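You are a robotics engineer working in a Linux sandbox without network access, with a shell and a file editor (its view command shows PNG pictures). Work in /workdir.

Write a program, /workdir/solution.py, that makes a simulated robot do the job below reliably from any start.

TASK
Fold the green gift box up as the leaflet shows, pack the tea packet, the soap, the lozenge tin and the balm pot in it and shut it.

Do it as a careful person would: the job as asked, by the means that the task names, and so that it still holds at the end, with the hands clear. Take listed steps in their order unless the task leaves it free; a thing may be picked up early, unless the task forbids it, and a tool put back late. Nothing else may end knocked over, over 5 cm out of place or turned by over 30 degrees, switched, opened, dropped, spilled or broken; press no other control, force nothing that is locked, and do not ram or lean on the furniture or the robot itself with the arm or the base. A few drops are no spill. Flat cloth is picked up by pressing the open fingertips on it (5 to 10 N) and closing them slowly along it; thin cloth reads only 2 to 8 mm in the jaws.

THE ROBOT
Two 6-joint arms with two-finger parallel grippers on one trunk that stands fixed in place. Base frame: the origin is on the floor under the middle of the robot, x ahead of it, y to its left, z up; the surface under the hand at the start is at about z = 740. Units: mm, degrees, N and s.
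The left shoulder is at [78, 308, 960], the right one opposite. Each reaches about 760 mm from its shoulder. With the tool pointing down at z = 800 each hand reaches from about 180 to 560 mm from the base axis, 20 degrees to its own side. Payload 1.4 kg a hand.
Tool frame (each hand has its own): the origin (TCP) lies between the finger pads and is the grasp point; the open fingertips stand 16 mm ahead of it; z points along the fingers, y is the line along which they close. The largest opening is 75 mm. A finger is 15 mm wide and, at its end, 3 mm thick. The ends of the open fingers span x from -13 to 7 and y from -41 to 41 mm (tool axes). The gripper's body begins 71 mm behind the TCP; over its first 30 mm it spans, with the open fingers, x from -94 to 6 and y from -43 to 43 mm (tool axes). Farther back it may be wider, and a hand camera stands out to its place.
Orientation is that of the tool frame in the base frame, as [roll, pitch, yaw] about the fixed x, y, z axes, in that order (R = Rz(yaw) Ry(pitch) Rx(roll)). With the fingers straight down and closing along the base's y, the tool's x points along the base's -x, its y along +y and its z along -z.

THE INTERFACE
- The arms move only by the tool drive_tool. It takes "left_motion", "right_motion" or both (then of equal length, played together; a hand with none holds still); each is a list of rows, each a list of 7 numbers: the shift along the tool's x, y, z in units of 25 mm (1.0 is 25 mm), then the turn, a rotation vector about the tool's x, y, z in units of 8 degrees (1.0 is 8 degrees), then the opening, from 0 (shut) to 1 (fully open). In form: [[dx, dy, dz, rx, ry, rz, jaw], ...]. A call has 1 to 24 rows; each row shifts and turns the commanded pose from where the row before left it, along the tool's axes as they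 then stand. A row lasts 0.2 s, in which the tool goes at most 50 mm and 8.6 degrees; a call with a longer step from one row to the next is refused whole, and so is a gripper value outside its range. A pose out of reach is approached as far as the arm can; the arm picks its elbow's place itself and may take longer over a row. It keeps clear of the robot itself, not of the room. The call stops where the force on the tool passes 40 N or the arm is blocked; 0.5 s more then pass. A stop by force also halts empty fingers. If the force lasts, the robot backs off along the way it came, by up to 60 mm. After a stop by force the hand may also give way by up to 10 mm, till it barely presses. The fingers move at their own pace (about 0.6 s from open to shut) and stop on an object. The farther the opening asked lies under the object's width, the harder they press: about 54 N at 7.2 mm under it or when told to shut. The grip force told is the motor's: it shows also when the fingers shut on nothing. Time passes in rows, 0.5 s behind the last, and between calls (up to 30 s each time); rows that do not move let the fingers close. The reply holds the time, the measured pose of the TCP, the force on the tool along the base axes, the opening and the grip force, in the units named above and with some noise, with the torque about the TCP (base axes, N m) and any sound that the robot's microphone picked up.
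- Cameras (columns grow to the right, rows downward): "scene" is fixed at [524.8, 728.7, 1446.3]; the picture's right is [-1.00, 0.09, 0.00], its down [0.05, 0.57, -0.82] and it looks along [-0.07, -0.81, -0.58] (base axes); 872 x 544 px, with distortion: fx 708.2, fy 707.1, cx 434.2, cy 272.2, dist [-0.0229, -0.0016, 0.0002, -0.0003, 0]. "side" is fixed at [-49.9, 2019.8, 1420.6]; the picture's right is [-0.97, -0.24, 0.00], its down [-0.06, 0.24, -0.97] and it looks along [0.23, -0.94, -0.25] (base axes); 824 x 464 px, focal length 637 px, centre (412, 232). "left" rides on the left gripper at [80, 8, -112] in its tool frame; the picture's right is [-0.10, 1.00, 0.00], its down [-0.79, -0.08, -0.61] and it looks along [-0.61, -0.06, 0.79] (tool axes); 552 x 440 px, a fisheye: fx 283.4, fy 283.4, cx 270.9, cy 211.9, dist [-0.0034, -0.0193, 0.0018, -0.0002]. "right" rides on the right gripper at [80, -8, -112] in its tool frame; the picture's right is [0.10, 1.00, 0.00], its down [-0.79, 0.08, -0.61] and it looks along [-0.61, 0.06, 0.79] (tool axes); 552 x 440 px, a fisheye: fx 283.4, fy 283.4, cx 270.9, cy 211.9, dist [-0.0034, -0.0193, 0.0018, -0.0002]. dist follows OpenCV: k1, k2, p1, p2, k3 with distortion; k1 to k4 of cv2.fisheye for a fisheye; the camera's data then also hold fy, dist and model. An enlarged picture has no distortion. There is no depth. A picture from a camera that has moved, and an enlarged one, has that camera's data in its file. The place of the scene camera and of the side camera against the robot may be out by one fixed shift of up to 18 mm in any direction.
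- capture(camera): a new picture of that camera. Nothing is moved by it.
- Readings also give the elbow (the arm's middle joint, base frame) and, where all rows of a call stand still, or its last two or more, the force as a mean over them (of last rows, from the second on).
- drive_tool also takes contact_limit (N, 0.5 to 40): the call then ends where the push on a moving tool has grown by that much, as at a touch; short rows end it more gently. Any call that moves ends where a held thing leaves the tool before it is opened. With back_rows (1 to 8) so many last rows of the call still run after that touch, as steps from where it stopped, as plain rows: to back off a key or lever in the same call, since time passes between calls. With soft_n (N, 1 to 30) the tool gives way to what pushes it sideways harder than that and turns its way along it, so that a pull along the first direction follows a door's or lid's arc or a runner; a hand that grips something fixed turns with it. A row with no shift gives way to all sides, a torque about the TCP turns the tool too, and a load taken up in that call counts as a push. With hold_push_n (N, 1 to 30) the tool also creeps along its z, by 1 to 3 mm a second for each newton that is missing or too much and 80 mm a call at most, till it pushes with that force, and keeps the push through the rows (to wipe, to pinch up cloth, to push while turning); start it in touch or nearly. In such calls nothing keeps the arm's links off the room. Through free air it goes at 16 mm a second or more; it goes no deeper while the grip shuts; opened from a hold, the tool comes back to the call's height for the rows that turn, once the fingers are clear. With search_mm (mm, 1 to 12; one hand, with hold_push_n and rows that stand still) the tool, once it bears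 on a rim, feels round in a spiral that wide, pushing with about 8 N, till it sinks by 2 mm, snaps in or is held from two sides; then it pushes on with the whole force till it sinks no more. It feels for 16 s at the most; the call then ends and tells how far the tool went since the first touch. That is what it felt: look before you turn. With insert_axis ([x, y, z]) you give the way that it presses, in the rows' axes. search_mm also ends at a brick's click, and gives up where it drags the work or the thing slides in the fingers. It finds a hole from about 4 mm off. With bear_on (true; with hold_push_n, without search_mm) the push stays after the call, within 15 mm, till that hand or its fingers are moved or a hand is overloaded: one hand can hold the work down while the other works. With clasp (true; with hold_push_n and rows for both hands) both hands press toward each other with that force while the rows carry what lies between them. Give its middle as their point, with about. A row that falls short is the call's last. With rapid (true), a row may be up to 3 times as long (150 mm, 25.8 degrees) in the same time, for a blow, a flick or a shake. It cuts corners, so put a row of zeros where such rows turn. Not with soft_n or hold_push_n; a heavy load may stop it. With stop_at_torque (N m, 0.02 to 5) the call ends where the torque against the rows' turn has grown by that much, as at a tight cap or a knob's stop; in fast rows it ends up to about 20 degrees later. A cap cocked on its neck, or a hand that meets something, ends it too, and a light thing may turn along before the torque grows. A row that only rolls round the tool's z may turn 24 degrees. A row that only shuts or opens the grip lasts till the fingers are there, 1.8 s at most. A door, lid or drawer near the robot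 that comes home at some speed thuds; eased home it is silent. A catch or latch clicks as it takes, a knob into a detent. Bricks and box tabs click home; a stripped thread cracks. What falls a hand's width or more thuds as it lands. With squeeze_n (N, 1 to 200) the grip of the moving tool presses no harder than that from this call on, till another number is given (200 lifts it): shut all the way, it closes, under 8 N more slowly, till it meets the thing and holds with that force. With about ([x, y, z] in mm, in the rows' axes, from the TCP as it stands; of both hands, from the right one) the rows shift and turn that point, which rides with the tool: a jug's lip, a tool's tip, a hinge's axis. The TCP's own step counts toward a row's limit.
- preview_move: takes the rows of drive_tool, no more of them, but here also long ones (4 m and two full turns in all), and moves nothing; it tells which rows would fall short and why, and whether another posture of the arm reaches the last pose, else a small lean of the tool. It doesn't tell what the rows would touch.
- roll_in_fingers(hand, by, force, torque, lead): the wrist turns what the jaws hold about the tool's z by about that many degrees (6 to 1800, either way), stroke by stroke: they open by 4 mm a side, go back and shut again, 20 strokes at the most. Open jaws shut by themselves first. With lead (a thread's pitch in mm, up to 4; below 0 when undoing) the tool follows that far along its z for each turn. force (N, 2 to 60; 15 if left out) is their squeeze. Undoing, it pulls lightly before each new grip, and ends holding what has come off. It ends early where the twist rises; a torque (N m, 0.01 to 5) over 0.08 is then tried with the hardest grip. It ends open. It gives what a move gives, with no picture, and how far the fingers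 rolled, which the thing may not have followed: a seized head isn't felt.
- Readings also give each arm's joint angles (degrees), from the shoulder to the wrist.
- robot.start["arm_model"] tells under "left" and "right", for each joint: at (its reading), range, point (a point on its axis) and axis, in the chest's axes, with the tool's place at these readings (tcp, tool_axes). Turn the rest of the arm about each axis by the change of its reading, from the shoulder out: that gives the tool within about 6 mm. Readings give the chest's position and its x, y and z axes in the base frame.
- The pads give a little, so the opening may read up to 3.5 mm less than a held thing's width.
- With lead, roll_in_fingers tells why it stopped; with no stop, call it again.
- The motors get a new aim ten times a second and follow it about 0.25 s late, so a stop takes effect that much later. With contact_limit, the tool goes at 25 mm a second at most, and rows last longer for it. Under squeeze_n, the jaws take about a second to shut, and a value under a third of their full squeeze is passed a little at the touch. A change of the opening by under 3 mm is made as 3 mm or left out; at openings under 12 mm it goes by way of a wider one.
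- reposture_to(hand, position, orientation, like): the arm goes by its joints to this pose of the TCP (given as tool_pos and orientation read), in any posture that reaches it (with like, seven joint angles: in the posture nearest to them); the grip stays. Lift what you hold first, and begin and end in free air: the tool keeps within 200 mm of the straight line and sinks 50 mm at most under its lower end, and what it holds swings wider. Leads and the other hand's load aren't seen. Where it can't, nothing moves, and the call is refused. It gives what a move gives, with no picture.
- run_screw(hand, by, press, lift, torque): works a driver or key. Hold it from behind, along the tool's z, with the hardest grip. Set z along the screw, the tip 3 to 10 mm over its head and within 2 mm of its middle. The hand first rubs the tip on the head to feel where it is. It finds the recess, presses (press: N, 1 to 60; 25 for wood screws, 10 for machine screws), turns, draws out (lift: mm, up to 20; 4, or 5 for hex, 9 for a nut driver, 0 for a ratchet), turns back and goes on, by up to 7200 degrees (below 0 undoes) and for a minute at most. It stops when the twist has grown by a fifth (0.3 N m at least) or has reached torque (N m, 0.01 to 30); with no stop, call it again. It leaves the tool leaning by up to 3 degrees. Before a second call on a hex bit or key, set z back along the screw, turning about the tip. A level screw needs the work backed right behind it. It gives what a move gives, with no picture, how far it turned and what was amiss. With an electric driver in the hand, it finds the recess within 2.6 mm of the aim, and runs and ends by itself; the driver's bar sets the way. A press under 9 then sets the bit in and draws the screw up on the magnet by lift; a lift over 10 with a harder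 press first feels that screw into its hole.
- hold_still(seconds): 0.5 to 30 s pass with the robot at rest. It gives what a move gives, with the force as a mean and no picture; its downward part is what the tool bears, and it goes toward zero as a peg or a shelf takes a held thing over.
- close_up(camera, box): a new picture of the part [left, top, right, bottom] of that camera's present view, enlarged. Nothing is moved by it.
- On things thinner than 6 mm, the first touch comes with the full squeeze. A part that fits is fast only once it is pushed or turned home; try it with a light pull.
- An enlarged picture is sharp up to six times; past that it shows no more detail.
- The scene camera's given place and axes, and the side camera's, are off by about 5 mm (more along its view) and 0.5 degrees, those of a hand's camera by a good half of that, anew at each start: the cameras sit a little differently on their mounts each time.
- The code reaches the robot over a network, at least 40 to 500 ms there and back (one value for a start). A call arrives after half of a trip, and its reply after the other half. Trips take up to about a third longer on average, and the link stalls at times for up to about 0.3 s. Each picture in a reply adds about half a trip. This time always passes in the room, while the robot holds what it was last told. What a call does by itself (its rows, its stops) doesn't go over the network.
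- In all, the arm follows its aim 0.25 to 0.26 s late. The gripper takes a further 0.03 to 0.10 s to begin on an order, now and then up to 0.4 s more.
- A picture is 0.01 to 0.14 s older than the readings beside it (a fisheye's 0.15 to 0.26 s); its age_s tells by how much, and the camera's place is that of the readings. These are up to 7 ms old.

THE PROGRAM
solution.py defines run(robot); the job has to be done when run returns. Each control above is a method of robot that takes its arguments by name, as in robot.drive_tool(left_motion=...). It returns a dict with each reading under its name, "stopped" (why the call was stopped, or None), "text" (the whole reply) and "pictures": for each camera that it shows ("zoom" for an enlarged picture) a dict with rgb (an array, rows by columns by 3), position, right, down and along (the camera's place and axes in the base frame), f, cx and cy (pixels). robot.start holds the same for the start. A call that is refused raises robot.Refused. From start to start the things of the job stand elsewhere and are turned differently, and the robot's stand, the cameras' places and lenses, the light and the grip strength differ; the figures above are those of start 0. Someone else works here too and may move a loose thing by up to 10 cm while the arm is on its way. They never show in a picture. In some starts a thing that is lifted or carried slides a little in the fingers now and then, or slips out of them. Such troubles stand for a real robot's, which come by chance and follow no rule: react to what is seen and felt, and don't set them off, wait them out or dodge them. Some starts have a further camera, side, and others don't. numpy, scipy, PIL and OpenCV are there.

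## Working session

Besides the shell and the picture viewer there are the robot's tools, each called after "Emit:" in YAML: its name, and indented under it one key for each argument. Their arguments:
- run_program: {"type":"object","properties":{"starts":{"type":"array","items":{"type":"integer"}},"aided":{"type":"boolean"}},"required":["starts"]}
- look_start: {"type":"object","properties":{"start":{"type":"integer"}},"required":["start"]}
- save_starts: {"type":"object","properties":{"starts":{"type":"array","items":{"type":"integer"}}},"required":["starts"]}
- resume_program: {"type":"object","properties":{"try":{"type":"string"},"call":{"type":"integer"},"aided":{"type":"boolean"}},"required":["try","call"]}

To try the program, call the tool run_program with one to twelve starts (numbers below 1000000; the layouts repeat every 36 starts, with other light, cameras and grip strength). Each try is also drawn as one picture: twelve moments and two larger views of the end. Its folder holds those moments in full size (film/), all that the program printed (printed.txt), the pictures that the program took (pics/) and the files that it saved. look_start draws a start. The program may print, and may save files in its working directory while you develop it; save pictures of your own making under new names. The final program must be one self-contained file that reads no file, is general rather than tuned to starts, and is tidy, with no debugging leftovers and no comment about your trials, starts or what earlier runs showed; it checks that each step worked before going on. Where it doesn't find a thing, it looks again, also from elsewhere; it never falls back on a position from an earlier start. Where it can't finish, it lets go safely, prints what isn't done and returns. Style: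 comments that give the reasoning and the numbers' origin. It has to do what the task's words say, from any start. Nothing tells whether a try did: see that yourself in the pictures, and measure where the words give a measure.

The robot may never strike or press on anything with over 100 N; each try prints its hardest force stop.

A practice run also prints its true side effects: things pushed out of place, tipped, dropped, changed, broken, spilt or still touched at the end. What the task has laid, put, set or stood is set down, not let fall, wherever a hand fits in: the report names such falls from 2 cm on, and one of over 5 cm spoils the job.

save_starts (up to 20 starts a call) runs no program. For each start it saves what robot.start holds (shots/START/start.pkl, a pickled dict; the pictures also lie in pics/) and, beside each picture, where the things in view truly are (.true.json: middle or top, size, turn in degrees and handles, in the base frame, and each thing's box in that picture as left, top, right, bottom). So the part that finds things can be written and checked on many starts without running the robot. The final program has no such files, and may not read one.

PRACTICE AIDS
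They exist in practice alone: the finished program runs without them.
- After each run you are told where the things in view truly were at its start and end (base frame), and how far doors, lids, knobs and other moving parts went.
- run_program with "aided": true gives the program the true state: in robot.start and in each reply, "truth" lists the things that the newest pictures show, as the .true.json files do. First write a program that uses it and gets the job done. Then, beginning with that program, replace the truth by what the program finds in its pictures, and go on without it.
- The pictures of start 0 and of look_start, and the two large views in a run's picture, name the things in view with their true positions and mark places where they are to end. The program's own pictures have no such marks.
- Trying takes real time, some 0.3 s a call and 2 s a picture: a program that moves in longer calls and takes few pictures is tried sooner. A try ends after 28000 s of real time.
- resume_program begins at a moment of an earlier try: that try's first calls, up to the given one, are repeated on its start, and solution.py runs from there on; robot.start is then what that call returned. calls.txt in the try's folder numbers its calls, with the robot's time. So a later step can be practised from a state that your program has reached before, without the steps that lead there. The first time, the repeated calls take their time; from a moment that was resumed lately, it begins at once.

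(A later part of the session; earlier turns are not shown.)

```bash
cd /workdir/src && cat e6.py z_dev.py y_draw.py off.py mk lg mos.py t3.py t4.py t5.py; echo ------; sed -n '/^def script/,$p' ../runs/037_start6/solution.py; echo ------; sed -n '/^def script/,$p' ../runs/038_start6/solution.py; echo -----; sed -n '/^def script/,$p' ../runs/039_start6/solution.py
```

```text
def flatten(self,fold,side,hold):
    arm, box, panel = self.right, self.box, PANELS[fold]
    length, start = self.flap(fold)
    inside = length + 7
    def way(tilt, width, press=0.0, foot=inside):
        return stand(panel.hinge + HALF * UP - foot * panel.out, panel.out, tilt, width, side, press)
    wide = way(6, WIDE, foot=min(inside, WIDE - length * cos(start) - 15))
    log('margin',[round(float(arm.margin(arm.posture(box.pose@w.pose)))) for w in (wide,way(24,20))],wide.pose[:3,0])
    self.hover(arm, wide)
    self.land(arm, lifted(wide, 6))
    self.play(arm, lifted(way(8, WIDE), 4), *bearing(way(8, WIDE), 18), speed=10)
    self.play(arm, way(24, 62, 18), *(way(24, w, 18) for w in range(56, 19, -6)), squeeze_n=25)
    flat = way(4, 22, 18)
    self.play(arm, flat, flat._replace(at=TIP))
    self.rig.robot.hold_still(seconds=hold)
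    note('flat')
    self.play(arm, way(24, 20, 10), *(way(24, w, 8) for w in range(30, 76, 9)), way(8, WIDE),lifted(way(12, WIDE, foot=45), 20), lifted(way(0, WIDE, foot=45), length + 50))
    box.expect_place(); box.expect(fold, 95, 8)
    self.look(arm, scene=True)
def tip_tray(self,by=78):
    right, box = self.right, self.box
    hinge = PANELS["back"].hinge
    first = hand((0, -72.6, 24), -Y, -UP * cos(33) - X * sin(33))
    def way(angle, jaw=0, press=0.0):
        pose = turn(-X * angle, hinge) @ first
        return Way(pose, jaw, -press * UP, apply(inv(pose), hinge))
    log('margins', [round(float(right.margin(right.posture(box.pose @ way(a).pose)))) for a in (0, 40, by)],first[:3,0])
    self.hover(right, way(0, WIDE))
    self.land(right, way(0, 45))
    self.play(right, way(0), squeeze_n=30)
    self.play(right, *(way(a, 0, 2*sin(a)) for a in np.linspace(0, by, 12)))
    note('up'); self.rig.robot.hold_still(seconds=8)
    self.play(right, *(way(a, 0, 1*sin(a)) for a in np.linspace(by, 0, 12)), way(0), way(0, 45), way(0, 45), lifted(way(0, 45), 70))
    box.expect_place(doubt=10)
    box.expect("back", set_after(by), 10)
    self.look(right, scene=True)

def shut(self):
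    left, right, box = self.left, self.right, self.box
    lside = easy_side(left, self.at(0, -75), box.pose[:3, 1])
    def finger(point,force=(0,0,0),lean=45): return Way(hand(point, lside * Y, Y * sin(lean) - UP * cos(lean)), 3, force)
    def tuck(lid,angle,push=0,radius=24,off=0):
        pose=self.lid_pose(88,lid)@turn(X*angle,PANELS['tuck'].hinge)
        return finger(apply(pose,(0,267.3+radius,-3-off)),pose[:3,2]*push)
    side = easy_side(right, self.at(0, 150), box.pose[:3, 1])
    def way(back, lid, radius=62, push=0.0, close=0, off=0):
        pose = self.lid_pose(back, lid)
        point = apply(pose, (0, 124.3 + radius, -2 - off))
        span = np.array([0,77,32]) - point
        lean, width = (min(50, heading(span[1], -span[2])%360), min(WIDE, np.linalg.norm(span)))
        width=min(width,(point[2]-30)/sin(lean))
        at = pad(-side, width)
        return Way(hand(point, side * (Y * cos(lean) - UP * sin(lean)), (-Y * sin(lean) - UP * cos(lean)) * cos(25) - X * sin(25), at), width, pose[:3, 2] * push - close * Y, at)
    back,lid,t = box.angle("back"),box.angle('lid'),box.angle('tuck')
    keys=[(back,lid,120,0,0,20),(back+5,lid,120,.3,0,0),(85,lid,95,1,0,0),(90,25,65,1.6,0,0),(90,52,62,1.8,0,0),
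          (90,66,62,1.8,0.5,0)]
    log('margins', [round(float(right.margin(right.posture(box.pose @ way(*k).pose)))) for k in keys])
    self.go(right, placed(box.pose, way(back, lid, 185, off=20)))
    self.land(right, way(*keys[0]))
    self.go(left, placed(box.pose, finger((0,-95,25))))
    self.land(left, finger((0,-80,25)))
    note('under', True)
    for k,(a,b) in enumerate(zip(keys,keys[1:])):
        self.play(right, *(way(*v) for v in np.linspace(a,b,5)[1:]), speed=12)
        note(f'shut{k}', k>2)
    def guide(y,z,push=0): return finger((0,y,z),push*Y,20)
    self.play(left,finger((0,-120,30)),guide(-115,70))
    self.rig.settle(left)
    note('ready',True,(left,right))
    B=box.pose
    def both(l,r): self.rig.move_both({left:[placed(B,w) for w in l],right:[placed(B,w) for w in r]},speed=8)
    both([guide(*v) for v in ((-108,70,0),(-101,69,0),(-94,68,.2),(-88,66,.5),(-82,63,1),(-76,60,1.5),(-70,58,2),(-65,58,2.5),(-60,58,3))],[way(90,68,62,1.8,c) for c in np.linspace(.5,3,9)])
    note('pushed',True,(left,right))
    both([guide(-62,53,3)],[way(90,a,62,2+(a-68)/4,3) for a in np.linspace(68,82,6)])
    note('in',True,(left,right))
    both([guide(-70,54,1),guide(-95,58)],[way(90,85,62,5,2)])
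    note('out',True,(left,right))
    self.play(right,way(90,90,62,6,2),way(90,90,62,10,2),speed=8)
    note('down',True)
    self.play(left,finger((0,-58,70),lean=30),*bearing(finger((0,-58,52),lean=30),8),speed=10)
    self.rig.robot.hold_still(seconds=15)
    note('pressed',True,(left,right))
    w=way(90,90)
    self.play(right, w, Way(shift(0,10,8)@w.pose,WIDE), Way(shift(0,10,150)@w.pose,WIDE))
    self.play(left,finger((0,-58,52),lean=30),finger((0,-110,130),lean=30))
    note('off', True,left)


def script(j):
    global TRUTH
    TRUTH=True
    shut(j)
    j.rig.robot.hold_still(seconds=30)
    snapshot('end'); log(truth_text())
import pickle,base64,zlib,traceback,time
np.set_printoptions(precision=1,suppress=True,linewidth=200)
LOG=open('log.txt','w')
def log(*a): print(*a,file=LOG); LOG.flush()
class Proxy:
    def __init__(s,robot,n=0): s.robot=robot; s.start=robot.start; s.truth=robot.start.get('truth'); s.n=n; s.t=0; s.stops=''
    def __getattr__(s,name):
        if name=='Refused': return s.robot.Refused
        def call(**kw):
            s.n+=1; r=getattr(s.robot,name)(**kw); s.truth=r.get('truth',s.truth); s.t=r.get('t',s.t)
            if name=='drive_tool':
                odd=[l[:150] for l in r['text'].split('\n') if not l.startswith(('t:','left_','right_','chest','left joints','right joints','stops so far'))]
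                if odd: log('  NOTE',s.n,odd)
            return r
        return call
def fmt(a): return ' '.join(f'{SHORT[f]}:{v:.0f}' for f,v in a.items() if abs(v)>1.5)
LAST={}
def changed(a):
    d={f:v for f,v in a.items() if abs(v-LAST.get(f,0))>1.4}; LAST.update(d); return ' '.join(f'{SHORT[f]}:{v:.0f}' for f,v in d.items())
def truth_text():
    t=JOB.rig.robot.truth
    if not t: return ''
    b=true_box(t); tl=[x['tilt'] for x in t if x['name']=='green gift box']
    return '| '+(' '.join(f'{v:.0f}' for v in b)+(f' tilt{tl[0]}' if tl[0]>1 else '') if b is not None else '')+' '+changed(true_angles(t))
def snapshot(name,pts=None):
    p=JOB.box.close_up(JOB.box.outline() if pts is None else pts); cv2.imwrite(f's{JOB.rig.robot.n:04d}_{name.split()[0]}.jpg',np.uint8(p.rgb[:,:,::-1]))
def note(tag,snap=False,arm=None):
    arms=arm if isinstance(arm,tuple) else (arm or JOB.right,)
    if snap and SNAPS: snapshot(tag,apply(arms[0].pose,TIP)+np.array(corners((-70,70),(-70,70),(-10,70))))
    elif TRUTH: JOB.rig.robot.close_up(camera='scene',box=near_box(apply(arms[0].pose,TIP)))
    out=[]
    for a in arms:
        tip=abs(a.way.at[2]-16)<.1; at=pad(np.sign(round(a.way.at[1],1)),a.width) if tip else TIP; B=inv(JOB.box.pose); i=lambda v:','.join(f'{x:.0f}' for x in v)
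        out.append(f'{a.name[0]}[{i(apply(B@a.pose,at))}] lag[{i(apply(B@a.way.pose,a.way.at if tip else TIP)-apply(B@a.pose,at))}] F[{i(B[:3,:3]@a.force)}] w{a.width:.0f}/{a.grip:.0f}')
    log(JOB.rig.robot.n,tag,*out,truth_text())
SNAPS=True; TRUTH=False
def near_box(p):
    w=Picture(JOB.rig.robot.start['pictures']['scene']); JOB.box.place_cameras(w); u,v=w.pixels(p); return [int(u-50),int(v-40),int(u+50),int(v+40)]
def dump(job):
    r=job.rig.robot; job.rig.robot=None; s=dict(n=r.n,start={k:v for k,v in r.start.items() if k!='pictures'},
        cams={k:{**{a:b for a,b in v.items() if a!='rgb'},'shape':v['rgb'].shape} for k,v in r.start['pictures'].items()},
        arms=[a.__dict__|{'way':tuple(a.way)} for a in job.rig.arms],box={k:v for k,v in job.box.__dict__.items() if k!='rig'},
        job={k:v for k,v in job.__dict__.items() if k not in('rig','left','right','box')}); job.rig.robot=r
    return pickle.dumps(s)
_learn=Tracker.learn
def learn(self,pictures):
    st=dump(JOB); s0=self.state.copy(); ok=_learn(self,pictures); r=JOB.rig.robot
    pickle.dump((st,[({k:v for k,v in p.data.items() if k!='rgb'},cv2.imencode('.jpg',np.uint8(p.rgb),[cv2.IMWRITE_JPEG_QUALITY,98,cv2.IMWRITE_JPEG_SAMPLING_FACTOR,cv2.IMWRITE_JPEG_SAMPLING_FACTOR_444])[1],p.arm and p.arm.name) for p in pictures],r.truth),open(f'k{r.n:04d}.pk','wb'))
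    err=''
    if r.truth:
        b=true_box(r.truth); ta=true_angles(r.truth); d={f:self.angle(f)-v for f,v in ta.items() if abs(self.angle(f)-v)>3}
        if d: err+=' ERR '+fmt(d)
        if b is not None and (np.hypot(*(self.state[:2]-b[:2]))>14 or abs(wrap(self.state[2]-b[2]))>2): err+=f' PLACE {b}'
    if len(pictures)>1: log(r.n,'seen',truth_text())
    log(r.n,' look',''.join(p.arm.name[0] if p.arm else 's' for p in pictures),'' if ok else 'FAILED','%d/%d'%self.agreement,' '.join(f'{v:.0f}' for v in self.state[:3]%[1e9,-1e9,360]),fmt({f:self.angle(f) for f in FOLDS}),err)
    return ok
Tracker.learn=learn
def run(robot):
    global JOB
    if CHECK:
        s=pickle.loads(zlib.decompress(base64.b64decode(CHECK))); JOB=restore(s,Proxy(robot,s['n']))
    else: JOB=Job(Proxy(robot))
    t0=time.time()
    try: script(JOB)
    except Exception: log(traceback.format_exc())
    log('end',JOB.rig.robot.t,'real',round(time.time()-t0))
def mark(name):
    JOB.rig.robot.hold_still(seconds=.5)
    open(f'ck_{name}.pk','wb').write(dump(JOB)); log('== mark',name,'call',JOB.rig.robot.n,'t',JOB.rig.robot.t)
def overlay(tr, pic, scale=1.5):
    im=cv2.resize(np.uint8(pic.rgb[:,:,::-1]),None,fx=scale,fy=scale,interpolation=cv2.INTER_CUBIC).copy()
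    cs,_=cv2.findContours(pic.clear,cv2.RETR_LIST,cv2.CHAIN_APPROX_SIMPLE)
    cv2.drawContours(im,[np.int32(c*scale) for c in cs],-1,(255,128,0),1)
    p,al,_=tr.edges(pic); at,n=pic.edge_pixels(p,al)
    if not hasattr(pic,'distances'): pic.map_edges()
    d,seen=pic.edge_distance(at,n)
    if seen.any():
        off,i,o=pic.steepest_fall(pic.green,at[seen],n[seen],2); ok=(i>5)&(o<.5*i)&(np.abs(off)<1.2)
        for u,k in zip(at[seen],ok): cv2.circle(im,tuple(int(v) for v in (u+.5)*scale),2,(0,255,255) if k else (0,0,255),-1)
    return im
TRUE={'front':'front wall','top':'wall top','inner':'inner wall','back':'back wall','tuck':'lid flap','right wing':'right lid wing','left wing':'left lid wing'}
SHORT={f:(''.join(w[0] for w in f.split()) if ' ' in f else f[:3]) for f in FOLDS}
def true_box(truth):
    th={t['name']:t for t in truth}; b=th.get('green gift box')
    if b is None: return None
    A=[(0,0)];B=[b['centre'][:2]]
    for n,p in [('front wall',(0,-75.6)),('right side',(86.3,0)),('left side',(-86.3,0)),('back wall',(0,75.6))]:
        if 'green gift box '+n in th: A.append(p); B.append(th['green gift box '+n]['pivot'][:2])
    A=np.array(A,float);B=np.array(B,float); a=A-A.mean(0); bb=B-B.mean(0)
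    y0=np.radians(b['yaw']); w=15000
    yaw=np.degrees(np.arctan2((a[:,0]*bb[:,1]-a[:,1]*bb[:,0]).sum()+w*np.sin(y0),(a*bb).sum()+w*np.cos(y0)))
    return np.r_[B.mean(0)-turn(UP*yaw)[:2,:2]@A.mean(0),yaw%360]
def true_angles(truth):
    th={t['name']:t for t in truth}
    return {f:th['green gift box '+TRUE.get(f,f)]['now'] for f in FOLDS if 'green gift box '+TRUE.get(f,f) in th}
def restore(s,robot):
    robot.start={**s['start'],'pictures':{k:{**v,'rgb':np.zeros(v['shape'],'u1')} for k,v in s['cams'].items()}}
    job=Job(robot)
    for a,d in zip(job.rig.arms,s['arms']): a.__dict__.update(d); a.way=Way(*a.way)
    job.box.__dict__.update(s['box']); job.__dict__.update(s['job'])
    return job
import glob,pickle,os,sys,time,json
for _f in sorted(glob.glob('/workdir/src/[a-y]_*.py')): exec(compile(open(_f).read(),_f,'exec'))
np.set_printoptions(precision=1,suppress=True,linewidth=200)
def load(f):
    k=pickle.load(open(f+'.pkl','rb')); k['cam']['rgb']=cv2.imread(f+'.png')[:,:,::-1].copy(); return k
class Fake:
    def __init__(s,start): s.start=start
def shot(i):
    st=pickle.load(open(f'/workdir/shots/{i}/start.pkl','rb')); th={}
    for f in glob.glob(f'/workdir/shots/{i}/pics/*.true.json'):
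        for t in json.load(open(f))['things']: th.setdefault(t['name'],t)
    return st,list(th.values())
def mosaic(ims,cols=3,W=1700):
    w=W//cols; ims=[cv2.resize(i,(w,int(w*i.shape[0]/i.shape[1])),interpolation=cv2.INTER_AREA) for i in ims]; H=max(i.shape[0] for i in ims)
    ims=[np.pad(i,((0,H-i.shape[0]),(0,0),(0,0))) for i in ims]
    while len(ims)%cols: ims.append(ims[0]*0)
    cv2.imwrite('/tmp/a.png',np.vstack([np.hstack(ims[i:i+cols]) for i in range(0,len(ims),cols)]))
#!/usr/bin/env python3
# mk script.py [run# mark] -> solution.py (dev build)
import sys,glob,base64,zlib,pickle,py_compile
s=''.join(open(f).read() for f in sorted(glob.glob('/workdir/src/[a-z]_*.py')))+open('/workdir/src/'+sys.argv[1]).read()
ck=None
if len(sys.argv)>2:
    m=sys.argv[3]; f=glob.glob(f'/workdir/runs/{sys.argv[2]}*/'+(f'k{int(m):04d}.pk' if m.isdigit() else f'ck_{m}.pk'))[0]; b=open(f,'rb').read(); b=pickle.loads(b)[0] if m.isdigit() else b; ck=base64.b64encode(zlib.compress(b)).decode(); print('resume',f.split('/')[-2],pickle.loads(b)['n'])
open('/workdir/solution.py','w').write(s+f'\nCHECK={ck!r}\n'); py_compile.compile('/workdir/solution.py',doraise=True)
#!/bin/bash
cd /workdir; n=$(ls runs | sort -V | tail -1 | cut -d_ -f1); for d in $(ls -d runs/${1:-$n}* | sort -V); do echo "== $d"; grep -v -E "${X:-NOTHING}" $d/log.txt | awk -v all=$A 'all || !/ look / || /ERR|FAILED|PLACE/' | grep -v -E "^ +[~^]+$" | cut -c1-200; tail -3 $d/printed.txt; done
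import sys,glob,cv2,numpy as np,os,re
# usage: mos.py [run] pattern... -> /tmp/a.png
a=sys.argv[1:]
runs=sorted(glob.glob('/workdir/runs/*'),key=lambda d:int(os.path.basename(d).split('_')[0]))
d=runs[-1]
if a and re.fullmatch(r'-?\d+',a[0]):
    k=int(a.pop(0)); d=runs[k] if k<0 else [r for r in runs if int(os.path.basename(r).split('_')[0])==k][0]
cols=int(os.environ.get('C',3)); W=int(os.environ.get('W',1740))//cols; G=float(os.environ.get('G',.75))
fs=[f for p in a for f in sorted(glob.glob(f'{d}/{p}.jpg'))]
ims=[]
for f in fs:
    im=cv2.imread(f); H=int(W*.625); s=min(W/im.shape[1],H/im.shape[0])
    im=cv2.resize(im,None,fx=s,fy=s,interpolation=cv2.INTER_AREA); o=np.zeros((H,W,3),'uint8'); o[:im.shape[0],:im.shape[1]]=(255*(im[:H,:W]/255.)**G)
    cv2.putText(o,os.path.basename(f)[:-4],(4,16),0,.55,(0,255,255),1); ims.append(o)
while len(ims)%cols: ims.append(np.zeros_like(ims[0]))
cv2.imwrite('/tmp/a.png',np.vstack([np.hstack(ims[i:i+cols]) for i in range(0,len(ims),cols)]))
# t3.py run n... : replay saved looks offline, draw overlays
exec(open('/workdir/src/off.py').read())
ims=[]
for n in sys.argv[2:]:
    st,ps,truth=pickle.load(open(glob.glob(f'/workdir/runs/{sys.argv[1]}*/k{int(n):04d}.pk')[0],'rb'))
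    j=restore(pickle.loads(st),Fake(None)); b=j.box
    pics=[b.prepare({**d,'rgb':cv2.imdecode(e,1)},a and getattr(j,a)) for d,e,a in ps]
< truncated lines 246-346 >
...1H8s+LZj8gDEYqrDRhQyIV74YoZb7Q1Yntz+6MuhDECdnp5ltNUKzA3uTL/r5g7CbOw2fVBUgdWu8IDoB19AZ1y8utvMC34fTNl1y65dU/5s1m0Fhi2gd/RDcYWDEDii3FDQFr4GjvWfOb5z4TO+enLDptd+i5rDFUMm1x6VQPfrfVQPSprh1kaxh7qhqaCS8fNA/2IwEPRye5z82gF20lbSph0rAi0Z6PdIEpG7kO9XCrcNId87HBFF6+Nxt7KRemqyHH5sa0DqNQMFTyH1fUFTu5F6sDFntH6IDJcbnY/UJ8ge00Xy2fAqmv80PYzmy6ps8pH8ynfvL0g8/qP3ZSR+e+x6DhLvY+OdMyXGh9YLmSPxhLLLGYj/ef/ME8RfmVyF2re7mPIQe2hdEB1yfi57A0TfOsyj8pl6LwPh59oR0bXfMcfA8qZRlUFfAwh381WU483hBZdsqc1simBd0q3TJYuxoIEvHRdaEAjiuZoGv2YkgP6+yM9XukNh9+wBrlitDTD3UpVijZgxvN50+KXtIw8gaGqjeyHeGo5tNViyMX2q+fJeuC23zxrweKesTW+IJBBVaHlIkTGraTlygoVaKge/FJ2BvRf2FA8vHFq/PuiTpqDaYtdZjzG8wW3luON+nZpHpYpep0i91rz/Vk8wk7lZ02GtRrXhjTHNL9lnJvmPHIBi19umr7S7wzXxY0LlOGvAXJIrc/czP6C5wL+1cUgePu6/wfBG/ZGmuCtAvi/bMPcc+R5pa7IC8v1KWgD6vcMcqzZSH0+WQ9r2dqT+Nv3FbaRecw6zAanvyzmJ1oOR4arWzCD1JiaC33cR6xPqKtF8tkcAmv8MSSxC8mVbty8i+ZWcODQer9bai8RvQ48GI/G+gfS9SHyoOJUNiSesr0L9z8G7qL9CceMhYt92rndF7CGcUDlyftYloPpWOQKVT0MflJ89u96qFSRmgr0vFBnYk+Lh04d91y4UbQdl2WtHYu/7weArR6MT1SyBl5J4ipWoB0iZSWrZ7Efwi3wXe9KCYmGGzwCDXft+aLfs29ZBuxuEHJkyXN/mB3W/akdf3KsPQuIu+3cLCYBVbQyDqs0MYGnky6WmcsK5aVjgd+6rCMj40HrhINUGWDGkwuWmRwel77ImRQwsaD5+pdaVyvgN7/bhJdfNw981pwt9pNzpuCDXSVZrem9KmHyxg6r563Z49u6GrcvTIXAX7boPzzcYA97zC31vG2VAncUGoaE+Pkglf3tc3sAGpPhikO8FPykKId+X6YNa5HsksXz0+5WyPvR7BzK/HrW9R+qpxcwjkPrbOxpFSL2m+qsJpL6PDNfi9xmpH6K+kI7UmzhvROsTcuXQfLaTmjuS/8yDhki+7N5eNL9SVmGGxOOTVt9A4re1U7FIvO+0pMESMT6E7XdF4gkXLN8g/qfk7AbEX9knz4HYt8UXtRF76IoUFXJ+LotZIfr2gvwaRD5j+lF+dhUkLDXsLANhbwtPisflwXvTqwe4P+2EHXUF+4fO74C3snUupu/GQLzXrJ1Trh+kont682mfFWB+dcFUcKcpxKcuW/X0uoKalz0iadlWIOxDp9drh3l8I5MTnxsrNczbXP7a4uGspipdMPeNLTfxnxmx+ZM3uSFH84j/mUFu8GC+HGrkz2s+F7N+26M9hc8b0i/TsvyieYjVNPfCqwX8F8pmowBPKjDz0ngfbdGc5i6dJO3uGGd46VCw+i1BV7BjzWX//d954NDhORn99Wuh4Lft9HPY23gu8fhivWJdKP6/GjvTsBC7tvsTEhWhkooKRSUaiMadUBqlQTSnMqVRgwaRBlESulEoUZI0k6K6QklFJSRCFJJEJVFRr2vtu+d4/1/+79Pn60NHu733ea7zt9Y+8AD+zwTLr5qsXzDIdGIC6y9TrKZ+pLqEXfCvjJ2vspFp4OMlY6rAU1utEhhg+Vs/2TDwmmPfbTq1IIflwVoU+cEP2W2kvIl4CeUTbEb4F7Hz7LQrPn7s/PPPNjovE7L7hvnKsREF6PF7+3JkWf3WM1Ymk9X7qsZ1QR/KuKwGPcGrVwz9Z0HVIfQrRytuob6dXeeMesit9hDuT+2G4zhv0+vo/rzXStdzXcU/M+qcC8h3G8VDnbf0iNXsxqj9YlrkyaZjaTcn7mI2259056xbR7xrWuz/HNhNjowmiM8S3EamzteI02zkIFkRV84l7TUlKcL206IXLWbKHcxdCgcmkeZs3p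Xcw5/KvFbrNejV9mua3jZavvuyCMNpdiLR11aAVC2Rs2ra8U4z2KRWITfoS9mWFdXyQlKfNf0k/b82D70o6xftucmaZxdp/LJ+2Pu+TE7AaHCj6jbm15YbTyQ6XMiZkrRp5x/LktMl/f+QjbOZrGLb6xcmCzNrpm6XEPtlwOi4BcDPu+fHBfg/01d0wS+YHUP9ZYpR1I80tl5t+S/gd3D02gk+3i9KGDx16mPK34599zZ6Gfi+xOtrwYOV7KH80PV/eZONzSLgE3huv8c8O2YVg/lnWKYu5mU7/el8JT1sFvT4tw27od+mKRRA75NdRvWh4533oSeYaD5H/7leSxb9yuFvtL7dKEDrofkx9P4MPULPW61huj9zNtH1FL+jvqzaLYu8l7hnUZQcQF43/NrN47SfybmpNXHNck/mYLDy5dyIYMZ1uXxRMXEjv5bzTG238SR6pzpFIyZ5kvOJT1vMhnSYmVWrPfPeyDJXqm3qi63mMxP3CClWtQ1pngxepeQoMJ3Z8dKUM79R8G/fbh7hIcpLbB7fDbiY+rXsgZfH0Qe8HWXfny1ZsNbhu6bm3OP6kwXnEiWBxa71spOJTIHjsXMHw0jxm7mrJp/0IeHzhMPzTtgxNqejrO2apZlD3xf+zIhTIqL1o4trv69lIgKoP9ts+Dj8vM8m18H/uWsJ9Qvylm6Cv2zsfK2wD4F/RfkH9Tt011WBjxfn2QWeeuw7V/4a8JoXTY+C70sdoTzYHivKD33IbQVvYudC+QTPG3Se/VnFCfPPK4XtmJc9bOHBfOX77Qjo8Y+kn0K/Ne+het+121Qf6mmKg56wvPAM+k+jDtqvKMrQ+lZAjNZDItn0/mzMTcJ5a/WpCftTfR5dz6u89jZPq7PIF+VD2X6njpKml1t+BF33JzPOVfULHnUgfpvWc+9+FshMuMU5zunBdmI1KudbNm4/Y9YzfEXfxZZsF08QSB+3gAnbPydKfJ4C8V9kPE7UZhZjU9VoZr1CkaSHWxllvJVhjNa+zzl+hoO5+WBd0+lxg2V7ex7eLZXgINmfQpmvA0/Kzv/+pX5+z0hZafKGHJEOfmZY51zQegdTIrEnLPf0+HDGmTNdQXziNEZcoicrkG/F3z7gcHnvQz5S+KxuePC3C6n7Rv32TTIT4M+2ctKDn1dERRv+T2ZdJvyCY/twWW1TLetHClOq7GT9Kx9NmuB34H3lCj5+7Dvx8bfA38Z9rQevqfokG3zfJDEP8GACtudCWH5IYm4HeJNrqcLgEy5PUcI822jfnFns/PO1udJ1dl52WuET5itb7/dAjw+fSfXbr595offdd6mBPvR4ZyD0BNcDYeg/hYzj0a+EHGVQ3x7cII56KK9UFffn+IrjOG/PdQ9hfx7touspWuj9e68Wj1ZtVUpAa281OdZ4cdIeyzxm9MLcwXsaOcwqi1NZUk63GQ1eSZHEmgKi26xa8iA4hTG47j3wcL4TE/CtOa6wexeTEjdrt81rOfKPQYLI8ZmrmZc3GgNy0y3JlXa3H+YPJMjcGTuCOx7OY3x1JfeXF30tU+oL+VAXsZg0NgmdvM21gtheerhH5IQwafki/Ubyxl0ylJB2l+9xDnleWPZd/fsZxruxhy8jZisj22Lg8rvJh0yJLm2aGBrOKIvMQn5CdslK+O2lGyvhz9Zwugk/r6T6XPg/x/Zhh8sL+MvUfOLhR4oUuQP/yiN9a/gdxr5bmPflActTv9DXAH8rlHUKvOa2sz7g+5w35oMHU8n+CX7o0zrKm1iJUT7BaC/nJ3aevUuIdzU7/9xmloF5WWq5E+YrU/ipHu/g6wH9tkGF6n0S885CHwq16Iae8O4s7T/3rA1Av+K4g9a3Ne2/UA8lZyXj/twcvxrn7T7pTdifnjeSsZ6P5Mu6lHZya3GodjiGvksiK9Xz+x9o3iLuDx38Zyvnkqi215qWDqfIzWDv5ykxiSTs/NAaueMq5OP3rnjhMFkS6qb6tf6gIClX8ygUG9nG/DRLWld8wpqcvjmwcI84HxGeLm+x9Ag/I+4sXqiZoPC3L+YYPr1vsKxWq3xBgCwPsZR0sdtyVZys0RqcGSWTy/wcfpJi3VFEeDg8V3OM8yTBZq+8PXJcmMkrl+hbVdsz3irF2xw6TzPeYn+QhxF8pAb5CSGCA/Dbc8xThz971cfH8POOrZdu3hb4BWc6L4S/zEgtDH6klFR/+FfGvqtruwA+XvtzPXjqG5WUv808aQJeMybRF3zfFPML4MEeLjADP2RwTQO8CbeyBPiEnY7bMM+OrJzjw84/zefNwLzMW+kF5iuPTlE9vkmvC/rtDrEI6H336iqhD33g84ae0PJqHfrPbTzD6FeERp6jvr254i3qoSSBlbg/ld/fw3mr9+sS9uc1o3qs57X1EwKb//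BqTd6RvdRywU3m6oZN33ktLzCppaYTpoREk4j0EBXHp9HMrHbx9wUxGoxkawbxX2nGBJ75M5JwV4EM6c8n2zy0yOS4r3O4zb6UqR632bqDbzKZH7BGzmTuUFnyo5rkqk8SjNfNqM9TjyoQ1d+5ulZGDWVKjp9HuEzESZVvqpvtnqsk79HmIs7zGiTMPCODXzuIGX+lQW06xzJySi/lrO7BLUR2l/xco0ILwh9F801ukjfIw/j58APyEx5fo377/NwO+LPHzlc1HTv4P8P01eAXXJoo0sL6y5b6VMOPNPZd8sge+B32dRiBj69Z2gWe+hf3XvC34Vdfg9c8eqQBfJ/4q2jwYCF5NeCHVn7pBG/SesEbfMJ9lQtF7Dybm/8b5p+31Om8LMSbzlc2EqrHn+x1hH5rOEj1vnx3CehDvyfmQU9wDKD957vxtF9R16H1LWNN6yHuEnp/7tAVxXl73T8P+3O5Ww7WM6Z/cNDMt4jEfnlnHSoXz5ibLI2RvexJwg8Z+8yMDWeiZ8g1z7STYnztlwYp1GkxmbnPXsiNLCDRfnYTXMX1SVqSce4GaRVmxe993Ut4h8ok5TlFuNzHMw+TF975otJdJvVlZNZ5ywVkX21YxMPUWcz5ugsnPzz6obnk5C5/1exkEqfWFP/D6iSz/cKk2sh5O5gI94nH9wuuJx/uVKz8pmhEJEv1Uvam+ZDvpjSv5s7Rhcg3WWmfgjyMr+0cyE/o8mHgtx9brwnWj6ayft72zMEU1v/5IfsxF+sXzIzXgb9s7LvEMBVZ1r/Sqxs0wPodloXzgY+/5pcKnjrSbaUBy99mtu8Ar/nH9wH4vv5IC8qDBfgGsPxQ37GHlSxv8u7cMQ+WT7DQ3oN5tn4fnX8u3k3nZQ2L6HxFuLMVenzqFKrfJinlQu/jPxgBfWhX4y7oCdb2tP807v10jO1XPE7R+vZX6STUQ5wB8bg/f8XR85bjMt2f/7ym69lXFVuSvr2czChe7nM/9Cixz+orHH4ZytjsL+2rXf73HnXfU5DQu56pufSyXi5mJjngcO+twfTfZdpyc4zN6hWIkaXkH66Bn5qRRQUZL9NGyz4X+bZvbKrQPGP+u0Z8ITfxn/Xo65FFfKTHa1rY/o5ezcIT0weFq1NI/FzxiU8dIolB10tt83H+zLLynbbyx1SZv2Xv4lN7zMhQ8dlFBee3MK2NNH+oRUoBeTVeI8nIN3n6yg55GM7PC5Cf8J/+td4W/uwqp2+HWT+vdpcv/J+VB5PhFxz7buDpKfiRXkX5wL/ybu9z+B1ELlM+nmfyWfDULv80gr9VPEd5zY9hyeD71E6ZggczP78U/FCe1APwJhOPbgSfEM6pg3l2olIB5p951QOYlw3Z38Z8hW8+1eMjp1H99sUcU+h9GZZUHwpVeQw9IS/uKvrPzzdov7JQeSnq27WHFqIeEhV9hftz6l5znLeu3+WxP52iV2A9c/Xkf1sFlJNNe19Zmt0IJFXhpS6zSjTJ+j216uWr9InFs/fS+hqizEf74t0+lbrEQtjzT8a99YyZwKtfb3RmMPwVPrN31HORzpADlly/eIiT4AxlM+9pTBTXJ6XEXYLMR5mLKaYqM5kIV88lyy+dYqRf1x9rq/3b/xdNqb+q4EsSZTy+ifVsJGs00hbp9uoznkbd8z+W7Sd7va8hT+rnN5o/1BRB82rWaRcj36TLc/kjNg9j7N6MjQhYwvrtxxXH3GD92T4aTb6sn9cng7OA9X+OfdeSNw3+ssqs6/AjOa8Wg39l32Rl+B1Whz8BH3/7pwp46uXzKH/7bTblNftkIxtZvi9hs3MNy4MJvE4BPzTzX96k3XgG+IQB3ROYZx/Z4o/55+FdFZiXNQjIYb6y0aEWejxPV+UQq99y9VC9L1u+ejurD/Vzf+dl9YSB+Cb0nxofh9CvlMrQ+tYk3Bf1kKpjMO7PvV2GOG8NVHqwP8eRFqynsfEiV+ENN4luy27pUWLMdCq/4P2ZY0lmvjX+Z56hMbMqx+dJ+KVgYnZha9tVMSMS6XNrPFOvwxz+mrfwwAoVctL5QEcc90Iy99nqO4lz5Rl/Pb9lPOELyFXu1H1brvCTTOUDptlmxcTf+R/J5JJnf/t0mfuM2XZmZLJUadqZQKI3/Hymo+p2EuA4R2YkLYvZn0/zwRpiXZEn9SjRFPlDkc73kFdzPvAF8k3G1mvVWZqf8NDuCPz2HTOvwZ8ttrEWft6x76bXUL+gz15O+MvW/aiHH2nDtj3wr+SvpX6HN28oH78sVQ88dfO8QvC3z4soryk50ge+T4Q3EjyY2fIn4IeUMhjwJtVd88EnVLz71crOs6t212D+GTLgj3mZ+4kozFdaK6kefyuvCPqt+/1t0PtyAldAH7p4XxV6wvfNKeg/6zfvRb8SUf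8M9W22xhTUQ/ObJXF/hq6twHkrJHoX+3PzJU+s5/Cb3L8HfRo5MV6ds0UpijHufGUdft2deeBQW1el58QkmV5UezthObMj8Xb55khVpkjQdE7kprVMq96o9g/9xeRuhlv/jmmKZGZkov9nCVvmTaWkVproQsb8mqH/Y/MUkmcv+DzEch95vbNUq6ixlvg2VWpLrAoi/bFVoiszE5iYM2vjF7zTIgHiXch7+2n5EvlgG6OcaJ6UJs0fOt46lWHzasbW69WwM/IwXIfEkZ8wILkAfntG2gv+7LHvLpdQ/+e6DYbwC0aOhsFfxuVI/Ugl47vgXzGSsoHfYce8J+Dj3e3egafWU6f87aK54uA1n5SsBN9npJgDHmzVRz7wQxwD6eBNPt14Cj6hRUS6lJ1nX5X5jflngK8t5mUCwwqYr/A6fn3B6vGP90ZBv53WLw29b42rPfShtjYx6AkBavfQf6qs2oB+pXRdPupb40Fp1EOuB3fi/mzdX4Xztn9rK/ZnxSc1rOfBTffVDsukkiRdvWiNxvPMDcX6zj/VLkTCx+74l3JrZmhk2ZLJsfrkqZfdxdZ4M8b3fKda8Mh6hru2f5m6ggmZO3K22eS9LomqMOgrzDIiXkYTM5/cSSFml1RucRgcJ5vbg69ECeaTW48Tij0GbIky5wUNo5mu5JlqaYDVyk3MjMMqyO9TavkTyua9iWirIR9sk+V75EmNCFxE/tDYen1VXop8k9K7s5CHocpbhfyE45954bcf++7nv35e6Wvr4f80VmyDX9BAIQb+staL1I90SoMD/pWiq/bwO6greoKP1z5FeepEVVHwt/k1yuA1jx/pA9+XuckNPNhOy6vgh+KSxiuyvMljjuvgEyqkeCrZebbx0x2YfzKC1ZiXLX/5EvMVs+M2/KweHxnlA/12pqkA9L5Li62gD82pCndl9YSnGnXoPz+FTBtl+5U9Tk9R3y78+g31UGBxG+7PM+MtcN5O2fca+9NgOV3PI1wBr8Nk00hSxz89p6OsGfFMHYGD+fPIt3fc6jrca5nnxvtsuUKsyNYP80Xfhigx3cIqnAoa3syil/0VPldMmVtfEi2CE/UZjuYpnpYBzuSxzfRb0QMmjNiZTRlW6+8yhhdD3q0zXkj6TcOm6k0PYBbmcVa5NSuQ98E2yGOUi9uH/L5TU+Yh7832Qh3ywZz0fJAnNbZeU8+fQF7N29P5yDexuKqMPIymgpVVbH7C2HfG63rhzz7uQf28y7Iy4P8ULeeHX7DNcyv8ZTz25fAjqQ5R/8qpB1vhdxDV+AU+/twaVfDUa3cuAX+rUmgAXjPKPAJ8n67q0TyWB/vwxT+N5YeuameCN1lgqAg+YfmEu5hnexqWc7Hzz86bZzEve/9kF+YrrxN0oMd/fKoA/XZc8hPofb8q7KAPtYoEQk+4ny6I/vPH8+3oV9Kbx7Wy9a2d5g3UQ4y1L+7PjI30vBVaSvdnYx9dz+y0DA6ewHhy/p7165vyTswky/L3y66qEbH9PGHRS9eR8m2lYq6hRuSyYKFyl5UMk5i541jGExcmWHd/324lbeLw8sq0uD+HmJbW5z2yQ2fIhdvzY2ONIphTDiKbDCXiiPWhLRbTt4YQ+ev6OsFBfkzurC9BbL5m3TaaxyjjTfP7hvuWIu9NJEMe+WBj6zXME4v8IblVW5FX88KaQb5J/AQ/5GGMfcezmfrt+T5MgD97Sksw/LwDGjnwf64ymgy/YJplGvxl/NuoH0nAYQL8K0Kpl+F38JoQBz7ek8wET320iPK3h+/7g9fskW0F36dmGgwerMS8B/xQ5aE68CYl4qngE04UP8Q8O+7pfcw/zeZ/xrzM0SMB8xXzyybQ49O3WEO/XepcCb2v9Vcm1Ye2RAuxesKZZ+boPw/nTEO/whnuhvp2gZcD6iEJP3p/fn5Iz1t9f0PsT7HbdD1fH+7sNeuNJELCcf5eiYrM2qWL9n/oESciCxb/Hpmjzaj4PLpn920lw/NTY+bd44JEcudHXW7BnYynlZi5hT4f0151T2Ol9XEmZH3utA3DQUz4hOUakSY7mGttdkIqw6vJ6ONB3ZXcXiRw8YgEm5fakeqAfM2OC6nIYxQucUZ+34vGP8h7G1svy5Q65EnFDJogf0jQcSHyar4c4Ee+ydh369VpfsLEjkb47cMYI/izz++mft4iKS/4P10fU79g9rwj8Jf1LT3mzvqRelYchX+l7yX1O8xb4QE+PtB/6jDLU78xy/Vm+dvYz4EtLK95dWlvMsv3ZS4tb2d5sFqJIfBDG3i9zVjeZMXUfeATBLRWYJ6tfDoH8899kgKYl82NscJ8JTD9C/T4wPrf/ax+ayl9VJLV+84fzIM+9FPlMfSEDd7Ov9n+0+HHI/Qre5hS1LeH9Gg95PkPvT/fXa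DnrdNvBvvTY/AY1tPpS0FxUrQ/aSniqnxs6ESya1Nak+ZpMFssSmKDkvWZgsb7ZQPTg8itz2Urqt19ycQuN8ean7OZQ0rLGtx9LcmyZusX4aaryXg1B2NZ7pXkWdnLIp5VhDj+/fcs+qPBjC6uRv7tiKjaCTYvtSDzjyCbr+m0ZRXyGEf/kBY2v29svXrL9ZAPdsf0PvKktjG/kT/EXRSGvJqx77om30YexpVgWeQnzLPhht++bYEB/NmHo6if90s+9X9Gd0rDL5jxLQb+sgez9OFHaupIgn/FYY4j/A4zds0FH586ifLUjl7m4G+VLZRvgNcsjnjP8n17bWTBgwmXRIMfEu3mqWd5ExMDUfAJRnI6mGfvj7qD+WdW4QvMywbW6mG+EtbdCj2+UrXKnNVvL1i8WcLqfRXvVkIfCnktepXVE14WHET/+dkyC/1Knyitb43jaT00PpLenxW76Xm7K0cK+3NFKV3Pt2VbU31OHiGlg49tfKrjmJeWXAkjd6PIjDl6dtn8u8nWCu6Ku/qu5J3qgu7QV2vIAo3n7k2ua8gMq2TfgwN7mM5KVT/vFj1yLErmUkCyMmOYmF1tYDyBkTA6jzzji700/1ZxRhzyUmW/0HzNBrfVrmwe49h6HezpQ95b9Jw/uWw+WO/QTeRJiQ4uQ/7Q2HfJuTTfZM48PeRhjPMxRH7CnTDqt5fIWA9/9tcb1M9bk2AE/6fTrNvwC76aKgB/2cqcPviR6j7/gH/loJ4q/A7jZ/4AH1/SNJLJ8tQ1/Hbgb5NaDetYXtPRrt2K5fsuKneBB8u/7QR+qHrDGvAmb4XXgk/YdqsK8+xY542Yf9ZL1WBe5sP3MISdr5hILoQeX3XjEfTbzY63ylm9r/D7nPesPnQgMAR6gsbP/eg/cxVpvxJ6jta3Z/gXoB6ycab3Zw8XPW/zpl3E/mweouu5/NkjmffhSWTLNbnNpt1nGNu3PW33+rXJ59P7zKTa7ZhNjMMSr6oZxG7c1p8dZc6kxXFa+B0RFxL03d267KoBOeupdIJRkiRXhyRvhZZqM3f8hJFP3T0xGnnGU0pEkH9rE2qKvNTY6BxZNl9zbL3ucwwiv6/SLQx5b0InRZEPVnLlMPKkxr7LXkjzakTKIpBvkucUhDwMtcRHyE84vJ767SeaysOfHTXnKPy8E6o3wP9Z11AMv6BcYg78ZXdfNMGPZFd4C/4V3TVi8DvET50FPr5M86Uiy1MPjVxUYfnbzjuHk1hes9bhH/B9O4wywIMpLv0EfuimHAFvYtKY183yCU3R8zDP1hpxx/xTOOUm5mUJyUmYr8R9OQw93jyci5/Vb9tSzWpZvW+DnxT0IVlfAj3Beoo7+k+pMNqvhE6h9W2+Eq2Hzl+j9+fKTfS8/bCF7s8PWXQ9fx5oHrR1PEvUXaszN9W5MqN8p0SmdDgyb+oyRqTNjZj67XsfrjXWI49K02Z9WOdP9pcHVKX2z2cm8sVPtctcQvhadOa9ylFkcs/pIG/c5sYh5FP32aggz9gmmObf8pvFIC91bL2sR2geY/+HBOT3uT+meW8dJj7IBxv7rjiV5g8VBNgir+ZSxR3km7x2WoU8jNlOND+hUon67YXOrIc/u//Zc/h5jR93w//pJEj9gtl7x8Ff9l1QBn6kXqED8K9cTrJVZf0OXw+/ms3y8RUZxkksT50ooQn+dsbk8JMsrzl7zhTK91luBw/mlHcf/NBT+d5CljdpOnASfMLaaxM02Hn2i4CGE+z8c9ECC0l2XlY3W2M9O19RW5kDPX6C5UHotw48T6D3rYjfCX0o0ZbqCdcO0v7zn1Lar1y9SetbzUpN1EM1T+n9eYmPnrdds3qxP+tc6Ho27bOoP6MRQ4Lj7jvw2oYSzskK+/Zq+TLWqy8e7W23YsrGdU1aZHyAGbW982B01WrmksxBQ8PWrWSZaq/2wmdTycVpV5AfH3FCE3nj1+IlkU/9QPMG8ozXfDqB/Nux9YpcHIJ8zdPBNchj3FVUg/y+jmhb5L3957sHNE/q83qaP1R1YDnyanQFZZFvUvSjCnkYXhNPIz9h0ehu+O3Lm/fBn53zkgN+Xks16v/cM2UD/II3zSc5sP4y8YNT4Ud6GbZ8H+tfmaVhY8j6HUp7L4azfLz252zw1HLGptIsfzt7hzx4zYf7poPvW7RDATzY4+EqG5YfMgySB28y84gJ+ITRYyaYZ+uXb8f8s+rMM8zLJl6fivnKU+WBUFaPt/WNh35rPHgaet+Kl1QfOn2d6glu3bT/DJpB+5WTdrS+Temi9ZBrOb0/1x+h523udLo/K/5dz1ttyvPeScWRXQfy6wp4lhHpne+qTsRak8GddrVnPV3I4u9773qpaxANne6Ondaa5F4SvzvX6lVMrDF9DyCrSAz58R5Z7s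gbTzxK86mlIhzN2DzjsfUaiu9AXurk91uRr6kjEoE8Rp9rvc5sft/Yd25PJJAP5i04HnlSW8VeIH9Ip5Dm1VwZkEe+SfpvQ+Rh5JilIT9Becth+O2r8j7Bn/2K3xt+Xt6n4vB/vqu4Db/gvVvUX/ZdVxN+pKMlTvCvTOJTgt/BYTXl40/HvQVP7RdE+dspk2rBawpfp3zfwTP64MEMUreCH3J0PQ/ehKNYBnzCZ/0hzLM/3bmI+adOyW7My5QP8GG+wneF6vFzM6l+KzlI9T4uA6oP1btxQU/42E37T0N5c/QrT4V8Ud8WFomhHupvicL92b09G+ftRAW6P+OSbmM9dTV32M299ptYqIeqCq94wtxOsuyL4HpKYm8MVfXwRZOU4j+LGz3zmeB7J1sXLMljFD3o+w73FOl7AOm89siPFxSkeeMNv6Q3sfnUY+v1drcP8m+jTXciL7XT8TXyNR3FRJDH+J/1t9ZG3tvki5rIB0uPrkGe1JmGr8gfqnVMRF5NDFcT8k2k39E8jODQJchPeBecDb/9MU47+LPTZ8yEn/dlJvV/xt5fBL9gp9IV+Ms49tvCjxSXoAn/iocI9TvoXqJ8vEQg5amd/Cl/O6HHA7zmuc588H3tQvPAg0XZUH5IXTYDvEnIrqfgEwKkjhez8+wbn+j888U7CczLnvM2YL5SaEv1+Kx7AtBvv3KpQe+rNhGBPtR1tBl6Qn8v7T8N/0ijX+m61oD6du0CWg9ZTAzB/blmYQbO2y3PX2N/nuKl6/n+rVug28TJWqO+W55PCSokx31czRO7k8mNgDXfjd8fZvKCFndJBz4gBWv78V6HzBB932Hpdwm8BzB6qI3mxwtFirN54/8u14Gq9Jo6Ns94p20C8m/vCmxHXqphx3vka459t+sEze+bahuJvLde3wLkg6VN7UKelNfrOOQPdQcmIa/G7TfNNxEWjkMexqRBmp+wxWU7/PbXp5+DPzvsx2H4eUePiMP/6ZR4EX7Bzz/Wwl+WEpIJP1Jc4iP4V/pGJeF3mJJG+fj0XSLgqTefbAZ/G5i+D7zmZFMB8H3jz7WAB9uQVgJ+KMHGCrxJ0oNL4BO02kdr2Hn2Its3mH++OTEV87IzsosxX9nvSfX42Bqq3yrFUb1vTSPVhxzac6AnpIjYoP9sk6b9iqotrW/b3tJ6qIKD3p8bveh5e28H3Z+bUjdjPTd4vBId1RkiNkuqFqVtTSUx5XyZzaF3mPL+WLOV4trkUTN9f6W0gL7XoR5F33cYCV6F9wBeeW9HfvzYPtSaJYh86q8PR43ZPOND1anIv9WorEFe6n/0pliax/hZThP5fU1Ge5D3lh98Dvlg42tpntRszmnIH9L6SPNqLM0eId/ELIXmYbi/EkF+wo2sdPjtNVSpP/uBFfXz1s66Dv+nm1IP/IK1hlLwl6V6O8GPZOBA/StzJlC/g57kMPj4DsVe8NQVT96Cv3W9THlN84xv4PuqT38DDxa+/Q34oZr2Z+BN/vRygU/w2WSHeXbIHnfMP89L0HnZ1Q46XxnnRfX4a4Oh0G+r7KneN3sK1Ycag6meMP8u7T+nCHmgX4lzD0R9+0Kb1kMLtANwf5an0/M2WZjuz2VydD1zddbn6wqdJOkcZa8fdDozfM876tN1/Zg2K/qejqZcC95fadeRwXsdFxb3432HhbO58R7A2D58uu0a8savb12PfGpuizbkGXdl+CL/duw7nrdZyNfsu6OMPEYX01rk9/Wf3oW8N3ueq8gH075I86Siqmn+UBdHPvJqlGockW8S4qiBPAwHOZqfcCbNFX77SalZ8Gd/Xi0JP+9xjonVrP/z5Bo5+AVT3qrDX3aL0xl+JKnZIvCvJMQvgt/BolSCi+XjgxK9wFNbLJQCf5s39Rh4TdUsffB9HJ8XgwfbO3iG8kPCd8GbbNK5Az5BYVYq5tkXHZsx/zx2hM7LTGf9O1/xoXr80Siq35YOUr3P4BvVhwo9qJ6wcQXtP316ab/iJU/r23e2tB7iuELvz3wDet4G3ab7c/mHUqynWFvWvkvJSUR745YE+9otzPNV9H0kLin6no5nH31/hb9nBt7rWDWU9f+877CWaxvy4w3W7UXe+Imzz5BPrT3+7fP/nWd8lrcRealDc7chX9PPmeYxcg4bIr/v5qtzyHt7N8kA+WDXf9A8qS69BOQPjd4RQV6NXpaQPZtvwlkd28zmYVTOo/kJKzyp3/7j/iz4s3erB8PPqzRjYjfr/1zgSv2CZdOov+zM3Hb4kcKs78K/kuYVCr+DX4ED+Phth4bBU3+Qp/ztt7uU1wzsugW+zzBRATzYbBlD8ENLXE+ANzkU8wV8wtSddJ69/pou5p9pjXReNqjEg/nKrYtUjz+bTPXb9BuToPeppJVAH/IyoXpC21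E99J8XsvrQr+gcmoH69kEDrYfsL9H78+HyBJy3i+/T/Vl5n66naGWXVldFMX32jGf7Tj8Xd3s3D1/2JWz2OeD0//vNVvW6odjc+iLm1XaPhPZlncz+VN5vG0LamaGpcY7yHWZaOVJqo+4vvpFaz+j4RccKGF4OZ1nJqGymx+fjlvZoYa3nKb53eZ6oENlpNpIyp9qZhvzZzQrGneRKzM/hpYXW5eP+vz//Piu47v9+/dH1mfCf/t4iMnjb3apOoZO5yu0WKxXUztx9MjFP8JeZ1s7rBQMT/v6eHKM8q15UFxAj+UsLdzpkk/K15uelzgqVpwi2dT8vUCa3r8q/un+infkZu7ShwaSTjMuSPrar5L/7PX1jOP/XH/e/+KUjeHwMwt8XE871zZ78Kp1Mh9+Lwsrd7Ux/wxpT7i5TraTSceoDz76Rc2WaLgnd10mf5nf/ixHZhKd8x3nzb8Lljlc6klcnuJAsEaPytPB2xtB8v3i2dSfx4x75FDTH6r/74/4X/wQPeDq0bfyKmebro0fmkk7myrr2Bcu3tzNhqwRO6M4y11IKevTR/vk3cuqm2Yxqy+vMeAFzff+UbEbO7GNezcPZWt89IxVfipowfq81e032//3nueCcWm/fSWY0Fj7iTv9v/7hTHLd7u7i4ubj7xBvtG2+UMz4y3jdmwi6PrX//3L5L/wfNx04L'
```

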